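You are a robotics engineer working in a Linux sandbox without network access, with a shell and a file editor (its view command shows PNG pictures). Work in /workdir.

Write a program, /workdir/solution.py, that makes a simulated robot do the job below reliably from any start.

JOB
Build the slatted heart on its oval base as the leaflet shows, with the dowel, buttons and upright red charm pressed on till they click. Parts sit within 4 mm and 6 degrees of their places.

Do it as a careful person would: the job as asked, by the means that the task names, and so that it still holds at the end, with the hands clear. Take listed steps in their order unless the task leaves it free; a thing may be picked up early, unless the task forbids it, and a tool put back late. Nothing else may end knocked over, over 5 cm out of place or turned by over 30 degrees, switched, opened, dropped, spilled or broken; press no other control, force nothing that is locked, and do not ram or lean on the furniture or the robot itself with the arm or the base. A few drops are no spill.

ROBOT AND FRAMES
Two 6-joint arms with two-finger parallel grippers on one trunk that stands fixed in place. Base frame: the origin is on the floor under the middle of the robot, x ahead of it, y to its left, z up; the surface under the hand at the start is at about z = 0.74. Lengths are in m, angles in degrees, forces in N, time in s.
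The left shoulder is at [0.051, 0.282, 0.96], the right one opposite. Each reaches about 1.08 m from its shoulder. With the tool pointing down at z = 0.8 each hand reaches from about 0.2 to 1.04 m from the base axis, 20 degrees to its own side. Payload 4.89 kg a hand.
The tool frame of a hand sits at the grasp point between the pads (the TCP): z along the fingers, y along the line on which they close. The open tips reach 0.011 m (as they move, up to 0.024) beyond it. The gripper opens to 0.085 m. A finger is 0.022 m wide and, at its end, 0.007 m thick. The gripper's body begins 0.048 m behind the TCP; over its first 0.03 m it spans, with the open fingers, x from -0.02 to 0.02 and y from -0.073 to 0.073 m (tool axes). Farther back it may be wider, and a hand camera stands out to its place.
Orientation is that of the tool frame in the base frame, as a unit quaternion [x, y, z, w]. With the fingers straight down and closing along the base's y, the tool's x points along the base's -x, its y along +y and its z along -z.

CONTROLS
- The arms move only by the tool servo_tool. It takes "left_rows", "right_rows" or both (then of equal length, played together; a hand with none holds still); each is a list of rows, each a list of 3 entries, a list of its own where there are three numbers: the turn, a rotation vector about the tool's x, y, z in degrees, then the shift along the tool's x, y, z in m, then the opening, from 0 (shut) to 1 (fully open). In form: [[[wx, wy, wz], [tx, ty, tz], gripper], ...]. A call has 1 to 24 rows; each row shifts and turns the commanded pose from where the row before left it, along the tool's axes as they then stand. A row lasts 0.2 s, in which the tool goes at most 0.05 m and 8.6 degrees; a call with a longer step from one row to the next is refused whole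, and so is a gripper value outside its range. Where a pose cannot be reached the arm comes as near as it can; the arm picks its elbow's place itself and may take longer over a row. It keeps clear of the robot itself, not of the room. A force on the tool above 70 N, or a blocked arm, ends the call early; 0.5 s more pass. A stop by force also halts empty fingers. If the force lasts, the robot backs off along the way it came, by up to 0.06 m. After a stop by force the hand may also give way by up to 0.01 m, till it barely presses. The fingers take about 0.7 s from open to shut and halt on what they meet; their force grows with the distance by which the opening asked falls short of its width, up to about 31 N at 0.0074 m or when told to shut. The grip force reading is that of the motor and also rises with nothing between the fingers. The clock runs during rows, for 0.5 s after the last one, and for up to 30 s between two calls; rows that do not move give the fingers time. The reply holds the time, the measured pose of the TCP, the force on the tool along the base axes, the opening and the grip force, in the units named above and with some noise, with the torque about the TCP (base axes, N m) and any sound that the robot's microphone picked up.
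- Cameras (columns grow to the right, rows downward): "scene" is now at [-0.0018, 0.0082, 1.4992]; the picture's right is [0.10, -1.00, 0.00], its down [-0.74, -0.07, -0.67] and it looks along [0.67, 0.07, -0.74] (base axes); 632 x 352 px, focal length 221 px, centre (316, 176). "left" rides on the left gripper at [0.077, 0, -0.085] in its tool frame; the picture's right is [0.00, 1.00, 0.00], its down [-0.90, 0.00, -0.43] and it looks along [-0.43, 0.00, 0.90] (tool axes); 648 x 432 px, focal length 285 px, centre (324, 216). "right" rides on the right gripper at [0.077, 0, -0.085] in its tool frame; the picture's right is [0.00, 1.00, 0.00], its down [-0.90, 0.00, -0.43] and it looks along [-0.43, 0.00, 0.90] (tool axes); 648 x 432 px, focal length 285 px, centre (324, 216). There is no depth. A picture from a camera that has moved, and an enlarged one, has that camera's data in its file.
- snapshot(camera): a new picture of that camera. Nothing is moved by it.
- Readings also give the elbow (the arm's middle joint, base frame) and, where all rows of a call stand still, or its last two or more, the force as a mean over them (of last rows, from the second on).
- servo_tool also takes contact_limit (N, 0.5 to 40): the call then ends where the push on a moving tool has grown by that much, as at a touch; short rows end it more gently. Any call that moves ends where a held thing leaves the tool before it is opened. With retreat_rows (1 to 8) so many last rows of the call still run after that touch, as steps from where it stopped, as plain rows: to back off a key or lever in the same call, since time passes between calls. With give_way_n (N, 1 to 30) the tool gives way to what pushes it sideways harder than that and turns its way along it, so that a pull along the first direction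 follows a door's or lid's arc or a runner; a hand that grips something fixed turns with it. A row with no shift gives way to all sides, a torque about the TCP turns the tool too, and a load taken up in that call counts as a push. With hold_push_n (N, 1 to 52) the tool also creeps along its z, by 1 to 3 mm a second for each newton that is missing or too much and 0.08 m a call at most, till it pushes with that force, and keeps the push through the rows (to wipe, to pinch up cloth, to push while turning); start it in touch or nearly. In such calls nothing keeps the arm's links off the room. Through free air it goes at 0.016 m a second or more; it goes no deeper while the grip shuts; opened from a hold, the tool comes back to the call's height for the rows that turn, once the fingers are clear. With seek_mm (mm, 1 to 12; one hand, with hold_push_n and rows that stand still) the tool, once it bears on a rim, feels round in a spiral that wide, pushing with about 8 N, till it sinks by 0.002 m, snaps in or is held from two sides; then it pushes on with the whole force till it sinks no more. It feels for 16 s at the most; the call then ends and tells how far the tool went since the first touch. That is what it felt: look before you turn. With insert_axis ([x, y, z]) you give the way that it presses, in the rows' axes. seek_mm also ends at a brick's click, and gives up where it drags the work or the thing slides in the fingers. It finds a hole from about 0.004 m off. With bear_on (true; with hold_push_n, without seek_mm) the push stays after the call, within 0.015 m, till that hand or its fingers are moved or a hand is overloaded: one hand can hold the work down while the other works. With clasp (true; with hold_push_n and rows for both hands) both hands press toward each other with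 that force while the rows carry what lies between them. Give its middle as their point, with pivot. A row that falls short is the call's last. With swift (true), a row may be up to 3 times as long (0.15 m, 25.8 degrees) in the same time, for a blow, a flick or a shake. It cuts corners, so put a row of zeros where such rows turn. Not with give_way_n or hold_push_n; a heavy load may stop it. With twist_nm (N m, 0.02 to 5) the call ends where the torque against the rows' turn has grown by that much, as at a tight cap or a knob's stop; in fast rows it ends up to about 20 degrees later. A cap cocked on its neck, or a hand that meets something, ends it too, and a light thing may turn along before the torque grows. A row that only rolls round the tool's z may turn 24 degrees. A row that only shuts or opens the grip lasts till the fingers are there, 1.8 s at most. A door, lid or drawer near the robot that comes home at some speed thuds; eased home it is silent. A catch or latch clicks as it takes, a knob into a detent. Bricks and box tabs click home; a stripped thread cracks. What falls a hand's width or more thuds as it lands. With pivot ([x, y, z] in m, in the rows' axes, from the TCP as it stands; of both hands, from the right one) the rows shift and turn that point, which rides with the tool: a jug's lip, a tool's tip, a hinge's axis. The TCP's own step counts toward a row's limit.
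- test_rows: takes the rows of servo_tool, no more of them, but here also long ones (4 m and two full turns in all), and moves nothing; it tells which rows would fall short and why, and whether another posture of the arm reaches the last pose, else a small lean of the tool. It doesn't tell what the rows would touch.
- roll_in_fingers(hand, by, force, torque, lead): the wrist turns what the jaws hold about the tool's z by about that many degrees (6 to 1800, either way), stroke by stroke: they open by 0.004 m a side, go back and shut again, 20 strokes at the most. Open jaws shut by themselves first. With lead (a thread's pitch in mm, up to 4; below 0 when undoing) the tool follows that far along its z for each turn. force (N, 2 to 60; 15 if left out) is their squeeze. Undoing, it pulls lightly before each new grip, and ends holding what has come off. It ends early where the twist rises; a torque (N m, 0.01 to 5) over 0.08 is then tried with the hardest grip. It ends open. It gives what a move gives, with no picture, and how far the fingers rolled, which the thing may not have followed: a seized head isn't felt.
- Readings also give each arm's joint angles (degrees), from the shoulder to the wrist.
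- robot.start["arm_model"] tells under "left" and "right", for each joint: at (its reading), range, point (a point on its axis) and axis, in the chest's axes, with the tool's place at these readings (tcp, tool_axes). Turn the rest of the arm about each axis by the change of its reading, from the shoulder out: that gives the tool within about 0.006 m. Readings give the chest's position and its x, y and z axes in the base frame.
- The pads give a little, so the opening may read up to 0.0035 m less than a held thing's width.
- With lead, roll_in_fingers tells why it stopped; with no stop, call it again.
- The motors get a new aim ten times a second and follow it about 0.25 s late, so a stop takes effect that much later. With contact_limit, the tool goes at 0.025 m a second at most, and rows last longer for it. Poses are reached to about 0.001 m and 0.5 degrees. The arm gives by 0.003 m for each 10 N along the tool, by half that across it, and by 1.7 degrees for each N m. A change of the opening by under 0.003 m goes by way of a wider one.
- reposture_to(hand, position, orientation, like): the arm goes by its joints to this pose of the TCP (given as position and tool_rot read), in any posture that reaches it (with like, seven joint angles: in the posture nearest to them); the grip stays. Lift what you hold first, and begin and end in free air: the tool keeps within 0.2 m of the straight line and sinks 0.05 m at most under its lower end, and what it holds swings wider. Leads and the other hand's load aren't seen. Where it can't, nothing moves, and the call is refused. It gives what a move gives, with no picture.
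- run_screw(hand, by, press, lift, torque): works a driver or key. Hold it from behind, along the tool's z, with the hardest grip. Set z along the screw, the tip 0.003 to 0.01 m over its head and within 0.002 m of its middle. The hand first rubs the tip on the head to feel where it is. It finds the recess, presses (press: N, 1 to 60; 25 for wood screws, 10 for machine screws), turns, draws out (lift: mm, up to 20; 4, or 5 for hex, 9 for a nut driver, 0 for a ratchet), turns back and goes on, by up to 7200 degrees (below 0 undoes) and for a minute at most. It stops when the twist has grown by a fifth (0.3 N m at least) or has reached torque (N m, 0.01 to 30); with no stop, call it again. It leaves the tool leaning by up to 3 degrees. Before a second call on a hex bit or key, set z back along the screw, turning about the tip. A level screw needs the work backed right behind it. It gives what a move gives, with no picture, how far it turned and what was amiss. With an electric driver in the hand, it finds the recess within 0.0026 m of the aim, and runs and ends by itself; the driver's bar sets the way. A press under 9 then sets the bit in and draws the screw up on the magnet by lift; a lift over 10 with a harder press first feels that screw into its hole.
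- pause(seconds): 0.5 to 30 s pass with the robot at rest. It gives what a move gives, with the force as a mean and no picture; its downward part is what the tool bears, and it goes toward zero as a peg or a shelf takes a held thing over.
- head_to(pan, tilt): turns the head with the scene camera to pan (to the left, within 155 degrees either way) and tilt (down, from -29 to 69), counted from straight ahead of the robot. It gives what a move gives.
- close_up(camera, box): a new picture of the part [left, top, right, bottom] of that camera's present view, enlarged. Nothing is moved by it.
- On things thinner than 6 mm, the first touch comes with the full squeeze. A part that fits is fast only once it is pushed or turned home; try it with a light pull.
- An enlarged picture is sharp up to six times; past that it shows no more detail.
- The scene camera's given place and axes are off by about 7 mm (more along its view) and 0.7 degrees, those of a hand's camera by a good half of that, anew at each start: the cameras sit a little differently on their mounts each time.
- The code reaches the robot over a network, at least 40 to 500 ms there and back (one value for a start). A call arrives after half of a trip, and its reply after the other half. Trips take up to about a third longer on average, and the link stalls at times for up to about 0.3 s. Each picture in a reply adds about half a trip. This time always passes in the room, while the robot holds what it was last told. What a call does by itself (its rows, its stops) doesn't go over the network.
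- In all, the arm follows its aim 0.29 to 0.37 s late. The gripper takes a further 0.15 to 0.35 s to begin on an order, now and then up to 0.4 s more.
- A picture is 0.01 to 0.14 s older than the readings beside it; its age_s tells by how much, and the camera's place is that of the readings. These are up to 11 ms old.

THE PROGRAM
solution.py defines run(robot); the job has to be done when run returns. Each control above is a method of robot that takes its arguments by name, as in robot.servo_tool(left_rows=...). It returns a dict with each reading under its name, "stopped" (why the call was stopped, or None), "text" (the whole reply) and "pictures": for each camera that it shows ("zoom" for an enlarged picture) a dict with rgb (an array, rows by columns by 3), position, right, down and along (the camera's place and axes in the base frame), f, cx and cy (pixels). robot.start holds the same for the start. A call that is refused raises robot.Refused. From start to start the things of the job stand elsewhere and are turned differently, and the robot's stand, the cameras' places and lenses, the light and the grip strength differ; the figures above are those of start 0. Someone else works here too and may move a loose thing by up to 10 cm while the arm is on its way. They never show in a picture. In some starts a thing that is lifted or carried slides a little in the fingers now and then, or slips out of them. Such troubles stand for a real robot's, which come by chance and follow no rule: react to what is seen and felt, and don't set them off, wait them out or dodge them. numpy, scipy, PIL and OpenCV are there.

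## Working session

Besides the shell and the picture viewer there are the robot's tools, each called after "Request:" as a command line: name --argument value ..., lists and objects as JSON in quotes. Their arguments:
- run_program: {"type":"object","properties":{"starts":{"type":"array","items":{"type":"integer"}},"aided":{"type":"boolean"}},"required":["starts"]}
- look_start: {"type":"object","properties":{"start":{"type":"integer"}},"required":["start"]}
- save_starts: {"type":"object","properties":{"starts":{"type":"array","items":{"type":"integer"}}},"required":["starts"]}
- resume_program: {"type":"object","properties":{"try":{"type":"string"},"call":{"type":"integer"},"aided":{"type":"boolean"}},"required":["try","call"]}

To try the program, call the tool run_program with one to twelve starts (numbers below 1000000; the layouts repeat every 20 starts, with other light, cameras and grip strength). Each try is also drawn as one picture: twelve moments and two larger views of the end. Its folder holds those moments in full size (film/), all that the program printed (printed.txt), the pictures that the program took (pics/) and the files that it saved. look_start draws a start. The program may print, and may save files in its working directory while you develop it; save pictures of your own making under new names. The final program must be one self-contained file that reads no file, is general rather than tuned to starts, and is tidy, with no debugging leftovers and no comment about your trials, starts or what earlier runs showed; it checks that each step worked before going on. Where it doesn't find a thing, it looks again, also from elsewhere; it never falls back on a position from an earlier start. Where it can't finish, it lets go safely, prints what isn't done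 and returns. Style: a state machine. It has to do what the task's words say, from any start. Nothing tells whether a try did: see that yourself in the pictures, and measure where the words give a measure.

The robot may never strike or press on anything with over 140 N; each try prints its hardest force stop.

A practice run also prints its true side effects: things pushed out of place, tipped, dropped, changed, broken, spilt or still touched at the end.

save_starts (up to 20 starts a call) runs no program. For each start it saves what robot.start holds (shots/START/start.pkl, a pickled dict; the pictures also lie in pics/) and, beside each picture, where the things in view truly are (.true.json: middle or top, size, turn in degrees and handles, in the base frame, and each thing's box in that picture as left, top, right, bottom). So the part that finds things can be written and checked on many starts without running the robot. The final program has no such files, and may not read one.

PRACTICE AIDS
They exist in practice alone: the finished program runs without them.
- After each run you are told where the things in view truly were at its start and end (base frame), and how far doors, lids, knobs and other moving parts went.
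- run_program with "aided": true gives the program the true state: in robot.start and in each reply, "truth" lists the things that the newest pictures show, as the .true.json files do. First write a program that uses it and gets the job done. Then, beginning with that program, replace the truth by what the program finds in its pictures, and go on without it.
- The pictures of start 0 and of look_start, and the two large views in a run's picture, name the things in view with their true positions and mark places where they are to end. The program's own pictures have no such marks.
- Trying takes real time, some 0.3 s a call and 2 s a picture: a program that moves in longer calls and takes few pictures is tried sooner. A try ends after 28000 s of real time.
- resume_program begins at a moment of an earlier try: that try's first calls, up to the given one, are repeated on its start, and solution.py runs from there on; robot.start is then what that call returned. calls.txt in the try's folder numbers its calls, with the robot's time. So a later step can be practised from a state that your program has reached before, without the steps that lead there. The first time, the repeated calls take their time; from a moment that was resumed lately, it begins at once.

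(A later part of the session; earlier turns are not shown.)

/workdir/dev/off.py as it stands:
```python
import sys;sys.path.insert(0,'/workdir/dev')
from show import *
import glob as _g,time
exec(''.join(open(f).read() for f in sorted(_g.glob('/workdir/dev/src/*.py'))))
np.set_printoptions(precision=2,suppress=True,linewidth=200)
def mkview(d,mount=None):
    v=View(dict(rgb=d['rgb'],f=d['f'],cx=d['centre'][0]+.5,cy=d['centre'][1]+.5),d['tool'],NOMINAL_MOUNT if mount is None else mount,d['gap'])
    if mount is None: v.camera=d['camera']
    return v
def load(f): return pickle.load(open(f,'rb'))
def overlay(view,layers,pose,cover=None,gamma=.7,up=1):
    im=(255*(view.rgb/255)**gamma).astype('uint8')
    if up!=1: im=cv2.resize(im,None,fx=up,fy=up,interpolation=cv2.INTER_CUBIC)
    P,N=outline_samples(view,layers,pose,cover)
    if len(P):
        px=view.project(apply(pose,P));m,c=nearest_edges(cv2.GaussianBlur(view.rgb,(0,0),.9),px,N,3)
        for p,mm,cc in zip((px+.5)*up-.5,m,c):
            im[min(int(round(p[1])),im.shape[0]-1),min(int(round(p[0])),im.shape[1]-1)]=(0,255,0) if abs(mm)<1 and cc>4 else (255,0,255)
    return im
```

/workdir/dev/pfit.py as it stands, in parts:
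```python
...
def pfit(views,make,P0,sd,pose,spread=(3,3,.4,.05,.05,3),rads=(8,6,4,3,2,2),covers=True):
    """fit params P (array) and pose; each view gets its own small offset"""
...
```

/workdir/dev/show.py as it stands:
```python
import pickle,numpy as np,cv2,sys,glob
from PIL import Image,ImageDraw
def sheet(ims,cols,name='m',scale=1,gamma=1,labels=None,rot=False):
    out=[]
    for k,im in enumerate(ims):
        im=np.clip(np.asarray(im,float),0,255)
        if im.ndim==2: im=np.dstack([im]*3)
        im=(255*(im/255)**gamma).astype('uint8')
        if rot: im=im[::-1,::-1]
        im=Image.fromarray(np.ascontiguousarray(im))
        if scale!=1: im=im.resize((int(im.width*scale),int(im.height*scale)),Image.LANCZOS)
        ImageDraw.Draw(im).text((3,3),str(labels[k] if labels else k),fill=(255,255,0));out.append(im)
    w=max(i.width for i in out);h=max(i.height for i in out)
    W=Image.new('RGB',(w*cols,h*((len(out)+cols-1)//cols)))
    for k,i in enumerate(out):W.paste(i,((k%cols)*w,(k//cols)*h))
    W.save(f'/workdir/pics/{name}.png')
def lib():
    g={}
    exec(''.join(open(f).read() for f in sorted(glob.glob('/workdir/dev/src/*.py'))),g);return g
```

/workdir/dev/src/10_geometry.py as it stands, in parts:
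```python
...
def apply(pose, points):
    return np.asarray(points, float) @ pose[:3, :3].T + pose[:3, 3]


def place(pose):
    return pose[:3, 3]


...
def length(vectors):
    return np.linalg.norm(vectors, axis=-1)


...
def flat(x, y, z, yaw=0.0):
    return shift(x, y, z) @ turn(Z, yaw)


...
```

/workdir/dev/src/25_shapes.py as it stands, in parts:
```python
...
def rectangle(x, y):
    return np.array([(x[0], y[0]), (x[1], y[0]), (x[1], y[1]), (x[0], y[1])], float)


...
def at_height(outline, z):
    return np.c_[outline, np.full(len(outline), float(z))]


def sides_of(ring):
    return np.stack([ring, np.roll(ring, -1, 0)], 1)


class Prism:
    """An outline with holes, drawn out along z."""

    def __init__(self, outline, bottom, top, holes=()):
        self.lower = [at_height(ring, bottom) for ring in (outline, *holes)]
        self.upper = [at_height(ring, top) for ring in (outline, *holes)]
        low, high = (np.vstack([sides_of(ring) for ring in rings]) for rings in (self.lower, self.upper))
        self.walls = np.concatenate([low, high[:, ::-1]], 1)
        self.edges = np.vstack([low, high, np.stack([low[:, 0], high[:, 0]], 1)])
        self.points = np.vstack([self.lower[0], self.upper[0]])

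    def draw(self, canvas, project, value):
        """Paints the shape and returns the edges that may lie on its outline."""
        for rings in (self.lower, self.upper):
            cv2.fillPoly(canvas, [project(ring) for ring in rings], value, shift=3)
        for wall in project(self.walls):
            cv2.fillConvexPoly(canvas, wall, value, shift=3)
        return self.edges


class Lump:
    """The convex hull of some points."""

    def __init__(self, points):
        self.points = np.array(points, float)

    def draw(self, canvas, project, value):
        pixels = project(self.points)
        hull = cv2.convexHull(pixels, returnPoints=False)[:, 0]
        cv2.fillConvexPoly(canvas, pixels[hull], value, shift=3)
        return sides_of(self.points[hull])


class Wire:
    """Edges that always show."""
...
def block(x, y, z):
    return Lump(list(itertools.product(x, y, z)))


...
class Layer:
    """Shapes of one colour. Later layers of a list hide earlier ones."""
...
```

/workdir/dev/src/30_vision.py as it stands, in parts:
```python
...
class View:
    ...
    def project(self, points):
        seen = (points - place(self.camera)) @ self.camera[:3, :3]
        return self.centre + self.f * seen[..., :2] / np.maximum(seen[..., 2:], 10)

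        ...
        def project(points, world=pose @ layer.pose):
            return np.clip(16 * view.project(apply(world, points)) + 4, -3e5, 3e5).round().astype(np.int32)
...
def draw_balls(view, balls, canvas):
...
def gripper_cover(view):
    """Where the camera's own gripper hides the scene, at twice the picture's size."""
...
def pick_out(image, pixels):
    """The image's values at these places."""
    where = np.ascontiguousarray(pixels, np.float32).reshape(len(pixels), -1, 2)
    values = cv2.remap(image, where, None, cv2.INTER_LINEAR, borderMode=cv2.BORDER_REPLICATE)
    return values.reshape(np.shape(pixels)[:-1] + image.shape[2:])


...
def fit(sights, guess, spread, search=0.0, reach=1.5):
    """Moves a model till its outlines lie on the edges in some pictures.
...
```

View /workdir/pics/m.png

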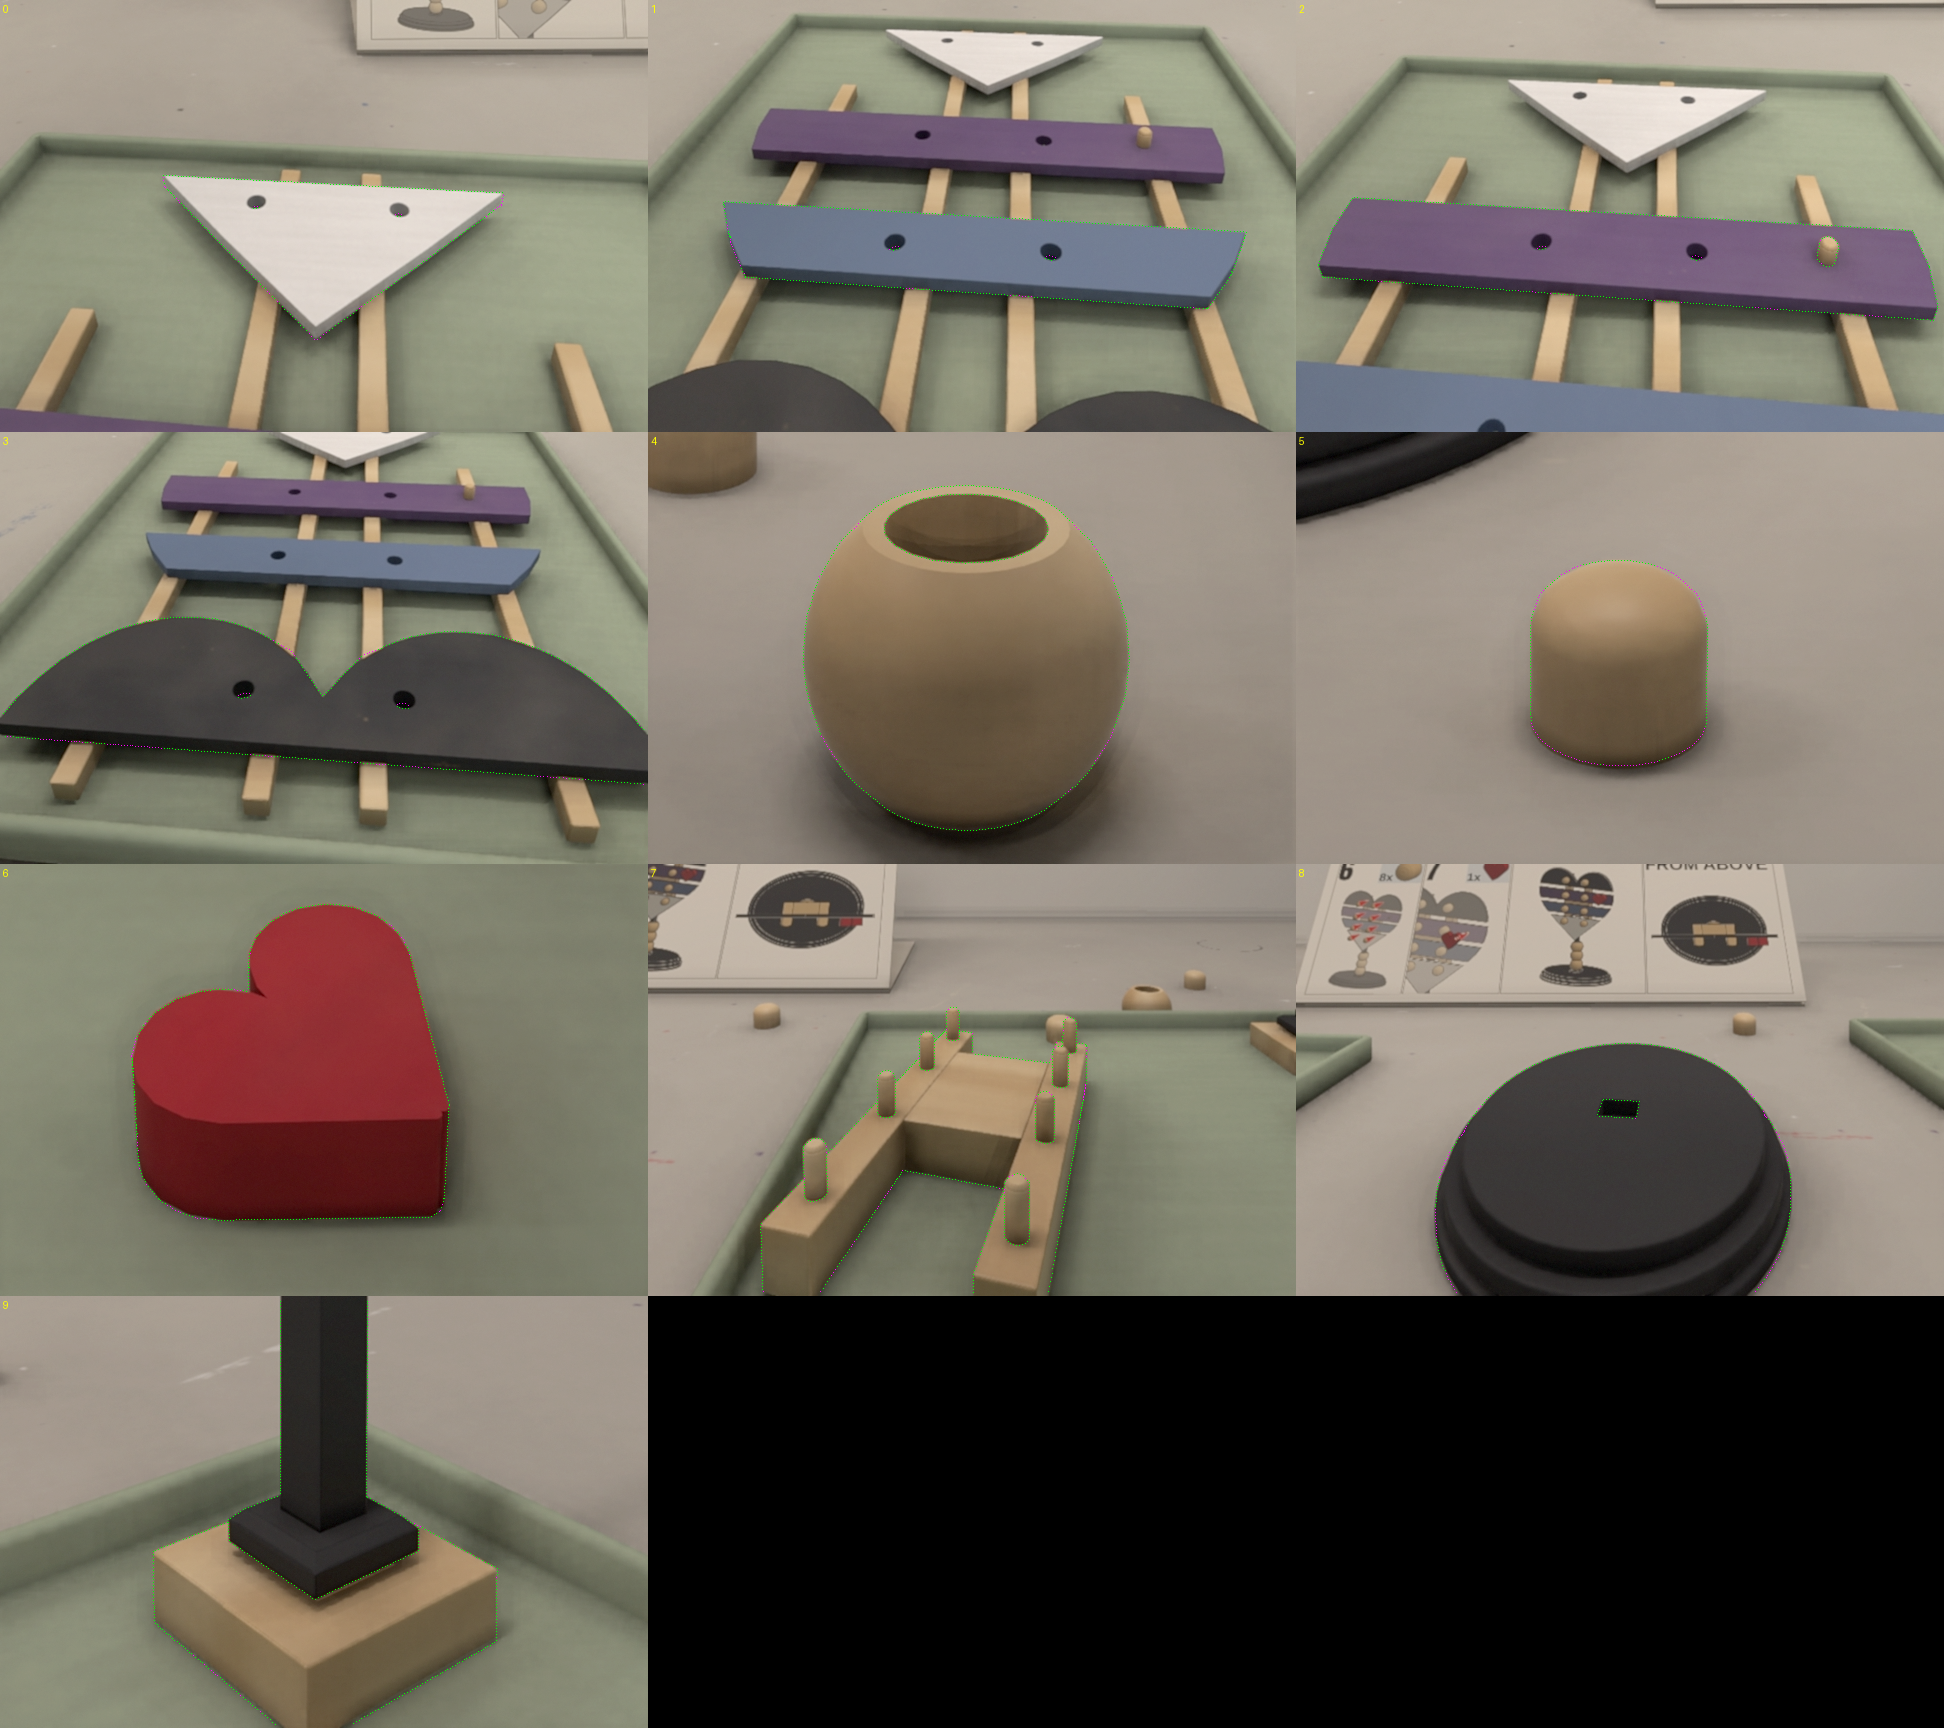

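```bash
cd /workdir && cat > dev/sv.py <<'EOF'
exec(open('/workdir/dev/off.py').read())
MT=load('dev/mounts.pkl')
SV={}
for f in sorted(glob.glob('runs/01[345]_start*/data.pkl')):
    st=int(f.split('start')[1].split('/')[0]);D=load(f);vs=[]
    for h,d,balls in D['views']:
        v=mkview(d,MT[st,h]);v.hand=h;v.balls=balls;vs.append(v)
    tr=D['truth'] or json.load(open(glob.glob(f'shots/{st}/**/*scene.true.json',recursive=True)[0]))['things']
    SV[st]=(vs,tr)
SV=dict(sorted(SV.items()))
EOF
sed -i 's/^import glob as _g,time/import glob as _g,time,json/' dev/off.py
cat > dev/col1.py <<'EOF'
exec(open('/workdir/dev/sv.py').read())
S={}
for st,(vs,tr) in SV.items():
    for v in vs:
        cov=draw_balls(v,v.balls,gripper_cover(v))[::2,::2]>0
        L=np.log(cv2.GaussianBlur(v.rgb,(0,0),.7)+3);F=np.dstack([L[...,0]-L[...,1],L[...,2]-L[...,1],L.mean(2)])
        px=F[~cov];px=px[px[:,2]>np.percentile(px[:,2],30)]
        c=np.median(px,0)
        for _ in range(6): c=np.median(px[length(px[:,:2]-c[:2])<.04],0)
        S.setdefault('table',[]).append(c)
        for o in tr:
            n=o['name'];T=flat(*(1000*np.array(o['centre'][:2])),1000*o['foot_top_z'][1],o['yaw'])
            if abs(o.get('tilt',0))>5 or 'dowel' in n: continue
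            P={'oval base':(40,0,0),'large bead':(0,0,-11),'batten frame':(0,-15,-14),'wooden button':(0,0,-4),'purple slat':(-50,0,-8),'black slat':(50,0,0),'white slat':(0,5,0)}.get(n,(0,0,0))
            p=v.project(apply(T,P)).round().astype(int)
            if (p>5).all() and (p<v.size-5).all() and not cov[p[1],p[0]] and length(place(T)[:2]-place(v.camera)[:2])<420: S.setdefault(n,[]).append(F[p[1],p[0]]-c)
            if n=='black slat':
                p=v.project(apply(T,(120,30,-14))).round().astype(int)
                if (p>5).all() and (p<v.size-5).all() and not cov[p[1],p[0]]: S.setdefault('tray',[]).append(F[p[1],p[0]]-c)
for n,a in S.items(): print(n,len(a),*np.percentile(a,[2,15,50,85,98],axis=0).T)
ims=[]
for st in(3,10,13,16):
    ims+=[v.rgb for v in SV[st][0]][:6]
sheet([ims[i] for i in(0,1,4,6,7,10,12,13,16,18,19,22)],3,rot=True,scale=.8)
EOF
python3 dev/col1.py
```

```text
table 88 [-0.06 -0.02  0.01  0.04  0.09] [-0.22 -0.08 -0.03 -0.    0.04] [4.74 4.92 5.07 5.21 5.55]
large bead 89 [-0.09  0.02  0.12  0.17  0.22] [-0.44 -0.28 -0.21 -0.12 -0.03] [-1.26 -1.05 -0.74 -0.02  0.11]
tray 47 [-0.19 -0.13 -0.11 -0.11 -0.08] [-0.12 -0.11 -0.11 -0.1   0.05] [-0.25 -0.15 -0.09  0.02  0.19]
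wooden button 181 [0.01 0.1  0.12 0.14 0.15] [-0.25 -0.23 -0.19 -0.17 -0.  ] [-0.09  0.03  0.15  0.23  0.3 ]
oval base 48 [-0.06 -0.05 -0.03 -0.02 -0.01] [0.07 0.08 0.09 0.11 0.12] [-1.27 -1.2  -1.16 -1.1  -1.03]
batten frame 33 [0.1  0.14 0.15 0.16 0.17] [-0.27 -0.25 -0.23 -0.21 -0.14] [-0.1   0.05  0.09  0.15  0.27]
blue slat 28 [-0.22 -0.22 -0.21 -0.2  -0.16] [0.18 0.31 0.32 0.33 0.48] [-0.45 -0.38 -0.34 -0.22 -0.05]
black slat 22 [-0.06 -0.04 -0.03 -0.02  0.02] [0.05 0.09 0.1  0.12 0.26] [-1.31 -1.21 -1.14 -1.   -0.76]
white slat 29 [-0.03 -0.02 -0.02 -0.01  0.04] [-0.02  0.02  0.05  0.06  0.07] [0.   0.25 0.34 0.39 0.42]
purple slat 25 [0.2  0.21 0.21 0.22 0.25] [0.4  0.46 0.47 0.48 0.57] [-0.61 -0.58 -0.55 -0.51 -0.21]
red heart charm 6 [1.26 1.29 1.31 1.34 1.37] [0.16 0.18 0.19 0.22 0.22] [-0.87 -0.84 -0.77 -0.67 -0.65]
heart leaflet 6 [-0.04 -0.03  0.    0.05  0.13] [-0.24 -0.08 -0.    0.02  0.03] [-0.79 -0.42 -0.05  0.21  0.32]
slat tray 1 [-0.11 -0.11 -0.11 -0.11 -0.11] [-0.12 -0.12 -0.12 -0.12 -0.12] [-0.39 -0.39 -0.39 -0.39 -0.39]
button tray 1 [-0.11 -0.11 -0.11 -0.11 -0.11] [-0.1 -0.1 -0.1 -0.1 -0.1] [-0.06 -0.06 -0.06 -0.06 -0.06]Traceback (most recent call last):
  File "/workdir/dev/col1.py", line 24, in <module>
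    sheet([ims[i] for i in(0,1,4,6,7,10,12,13,16,18,19,22)],3,rot=True,scale=.8)
           ~~~^^^
IndexError: list index out of range
```

```bash
cd /workdir && python3 - <<'EOF'
exec(open('/workdir/dev/sv.py').read())
print({k:len(v[0]) for k,v in SV.items()})
print({k:[round(o['centre'][0],2) for o in v[1] if 'dowel' in o['name']] for k,v in SV.items()})
sheet([SV[s][0][i].rgb for s in(3,10,13,8) for i in(0,1,-2)],3,rot=True,scale=.8)
EOF
```

```text
{0: 4, 1: 4, 2: 4, 3: 6, 4: 6, 5: 6, 6: 6, 7: 6, 8: 6, 9: 6, 10: 6, 11: 6, 12: 6, 13: 4, 15: 6, 16: 6}
{0: [0.8], 1: [0.55], 2: [0.55], 3: [0.9], 4: [0.9], 5: [0.65], 6: [0.85], 7: [0.8], 8: [0.65], 9: [0.75], 10: [0.55], 11: [0.75], 12: [0.55], 13: [0.55], 15: [0.55], 16: [0.85]}
```

View /workdir/pics/m.png

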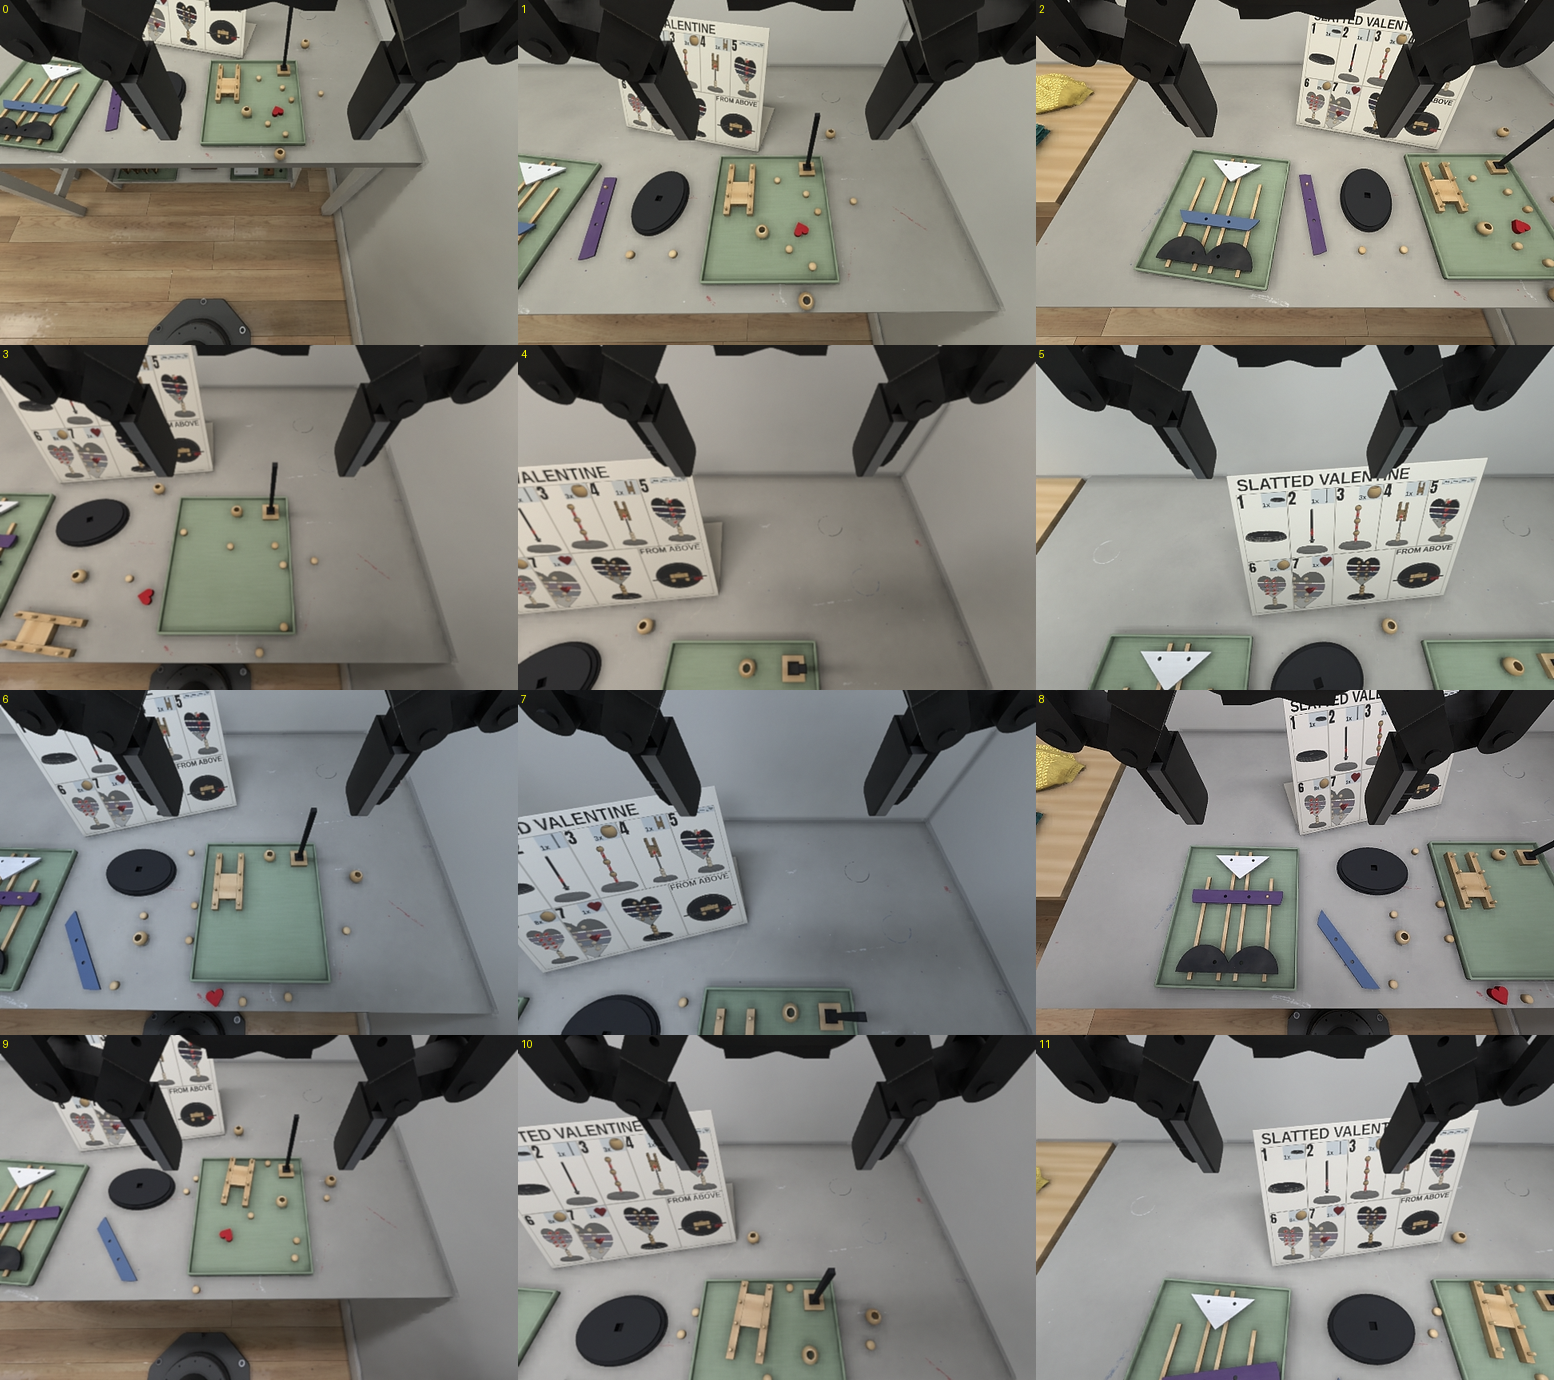

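```bash
cd /workdir && python3 - <<'EOF'
import re
s=open('dev/src/25_shapes.py').read()
a=s.index('class Prism:');b=s.index('class Lump:')
s=s[:a]+'''class Prism:
    """An outline drawn out along z."""

    def __init__(self, outline, bottom, top):
        self.faces = np.array([at_height(outline, bottom), at_height(outline, top)])
        low, high = map(sides_of, self.faces)
        self.walls = np.concatenate([low, high[:, ::-1]], 1)
        self.edges = np.vstack([low, high, np.stack(self.faces, 1)])
        self.points = np.vstack(self.faces)

    def draw(self, canvas, project, value):
        """Paints the shape and returns the edges that may lie on its outline."""
        for face in project(self.faces):
            cv2.fillPoly(canvas, [face], value, shift=3)
        for wall in project(self.walls):
            cv2.fillConvexPoly(canvas, wall, value, shift=3)
        return self.edges


'''+s[b:]
open('dev/src/25_shapes.py','w').write(s)
EOF
cat > dev/pf2.py <<'EOF'
exec(open('/workdir/dev/pfit.py').read());D0=D
exec(open('/workdir/dev/sv.py').read())
for st,(vs,tr) in SV.items():
    for o in tr:
        if 'leaf' in o['name'] or 'tray' in o['name']: print(st,o['name'],o['centre'],o['size'],o['yaw'])
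out=[]
def tray(p): return [Layer([block((-p[0],p[0]),(-p[1],p[1]),(0,p[2]))]),Layer([Wire(sides_of(at_height(rectangle((-p[0]+p[3],p[0]-p[3]),(-p[1]+p[3],p[1]-p[3])),p[2])))])]
vs=D0['black']+D0['blue']+D0['purple']+D0['white']
P,T,ims=pfit(vs,tray,[140,160,16.5,4],2,flat(665,342,740,-95),spread=(15,15,.3,.05,.05,1),rads=(16,12,8,6,4,3,2));out+=[ims[1],ims[13]]
v=D0['white'][0];
def ortho(v,T,w,h,z,res=1):
    x,y=np.meshgrid(np.arange(-w,w,res),np.arange(h,-h,-res));return pick_out(v.rgb,v.project(apply(T,np.dstack([x,y,0*x+z]))))
o=[ortho(v,T,160,180,13,.5) for v in (D0['black'][1],D0['blue'][0])]
sheet(o,2)
EOF
python3 dev/pf2.py
```

```text
2 slat tray [0.413, 0.321, 0.748] [0.28, 0.32, 0.016] -93.0
2 heart leaflet [0.778, 0.053, 0.873] [0.42, 0.193, 0.265] -102.0
12 heart leaflet [0.769, -0.009, 0.873] [0.42, 0.193, 0.265] -89.0
12 button tray [0.435, -0.395, 0.748] [0.28, 0.32, 0.017] -90.0
 P [137.6, 157.36, 16.56, 0.83] 
 pose [666.07 341.82 737.93] -94.85 res [0.77, 0.23, 1.27, 0.89, 1.05, 0.54, 0.87, 0.57, 0.9, 0.55, 0.69, 0.65, 0.58, 2.0, 0.79, 0.62, 0.56] off [1.12 0.65 0.75]
```

View /workdir/pics/m.png

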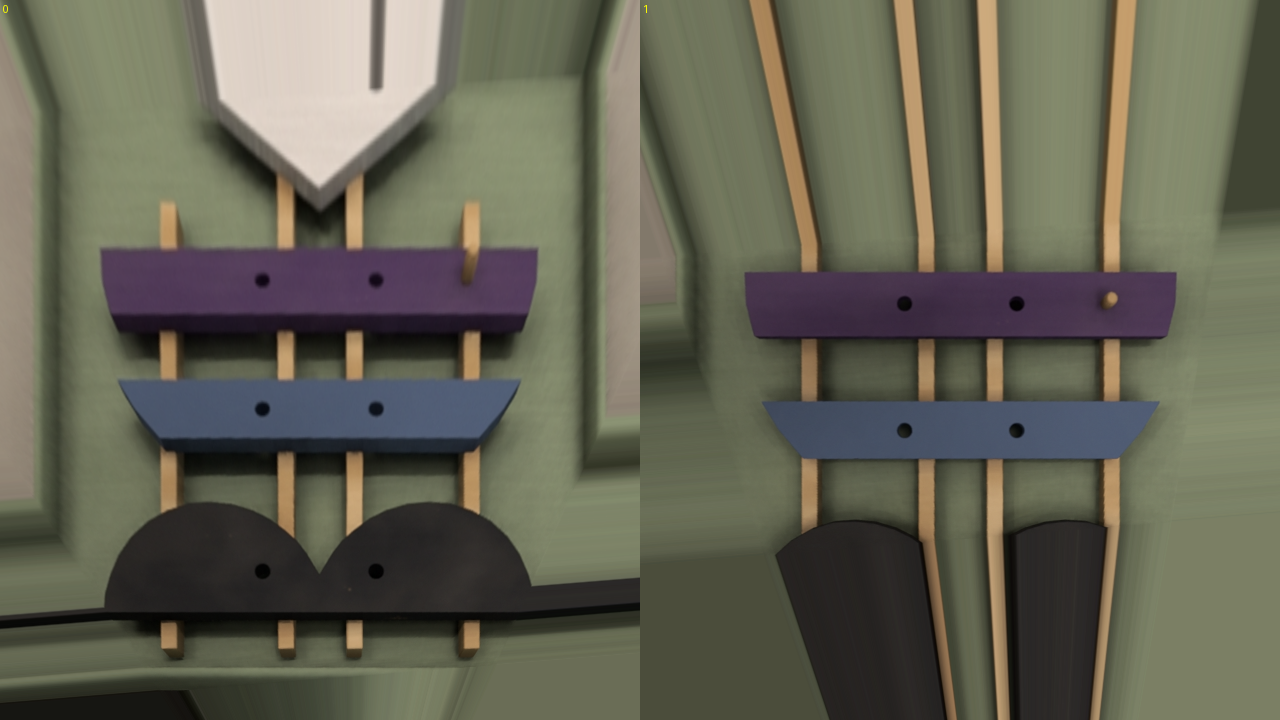

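```bash
cd /workdir && cat > dev/pf3.py <<'EOF'
exec(open('/workdir/dev/pfit.py').read())
exec(open('/workdir/dev/sv.py').read())
def leaf(p): return [Layer([Lump([(s*p[0],y,z) for s in(-1,1) for y,z in((p[1],0),(p[2],p[3]))])])]
out=[]
for st,T in((2,flat(778,53,740,-102)),(12,flat(769,-9,740,-89))):
    vs=SV[st][0]
    for top in(-20,10,40):
        F=fit([(v,leaf([210,-96,top,265]),gripper_cover(v)) for v in vs],T,(2,2,.1,.1,.1,1),reach=6);print(top,F.support)
    P,T,ims=pfit(vs,leaf,[210,-96,0,265],[2,5,30,3],T,spread=(1,1,.1,.05,.05,.5),rads=(14,10,8,6,4,3,2));out+=ims[:2]+ims[-2:-1]
sheet(out,3,rot=True,scale=.8)
EOF
python3 dev/pf3.py
```

```text
-20 0.5360824742268041
10 0.6246753246753247
40 0.7487046632124352
 P [207.88, -95.06, 6.96, 261.13] 
 pose [777.73  51.51 740.01] -102.19 res [0.91, 0.74, 0.98, 0.99] off [0.13 0.06 0.05]
-20 0.43904593639575973
10 0.6666666666666666
40 0.7352682497801232
 P [210.6, -92.91, 22.18, 247.63] 
 pose [769.15  -8.91 739.98] -88.64 res [0.98, 0.34, 0.81, 0.45, 0.72, 0.74] off [0.15 0.07 0.07]
```

```bash
cd /workdir && sed -i 's/for top in(-20,10,40)/for top in(30,45,60,75)/; s/\[210,-96,0,265\],\[2,5,30,3\]/[210,-96,45,265],[2,5,30,1]/' dev/pf3.py && python3 dev/pf3.py
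```

```text
30 0.6214470284237726
45 0.7435567010309279
60 0.9394329896907216
75 0.6345646437994723
 P [210.36, -95.41, 48.33, 262.57] 
 pose [777.98  52.75 740.01] -102.05 res [0.66, 0.25, 0.49, 0.48] off [0.07 0.06 0.07]
30 0.6256637168141593
45 0.7502183406113537
60 0.9467811158798283
75 0.5339055793991416
 P [210.25, -93.34, 47.53, 263.54] 
 pose [769.1   -8.47 740.  ] -88.47 res [0.49, 0.25, 0.19, 0.61, 0.44, 0.17] off [0.14 0.02 0.09]
```

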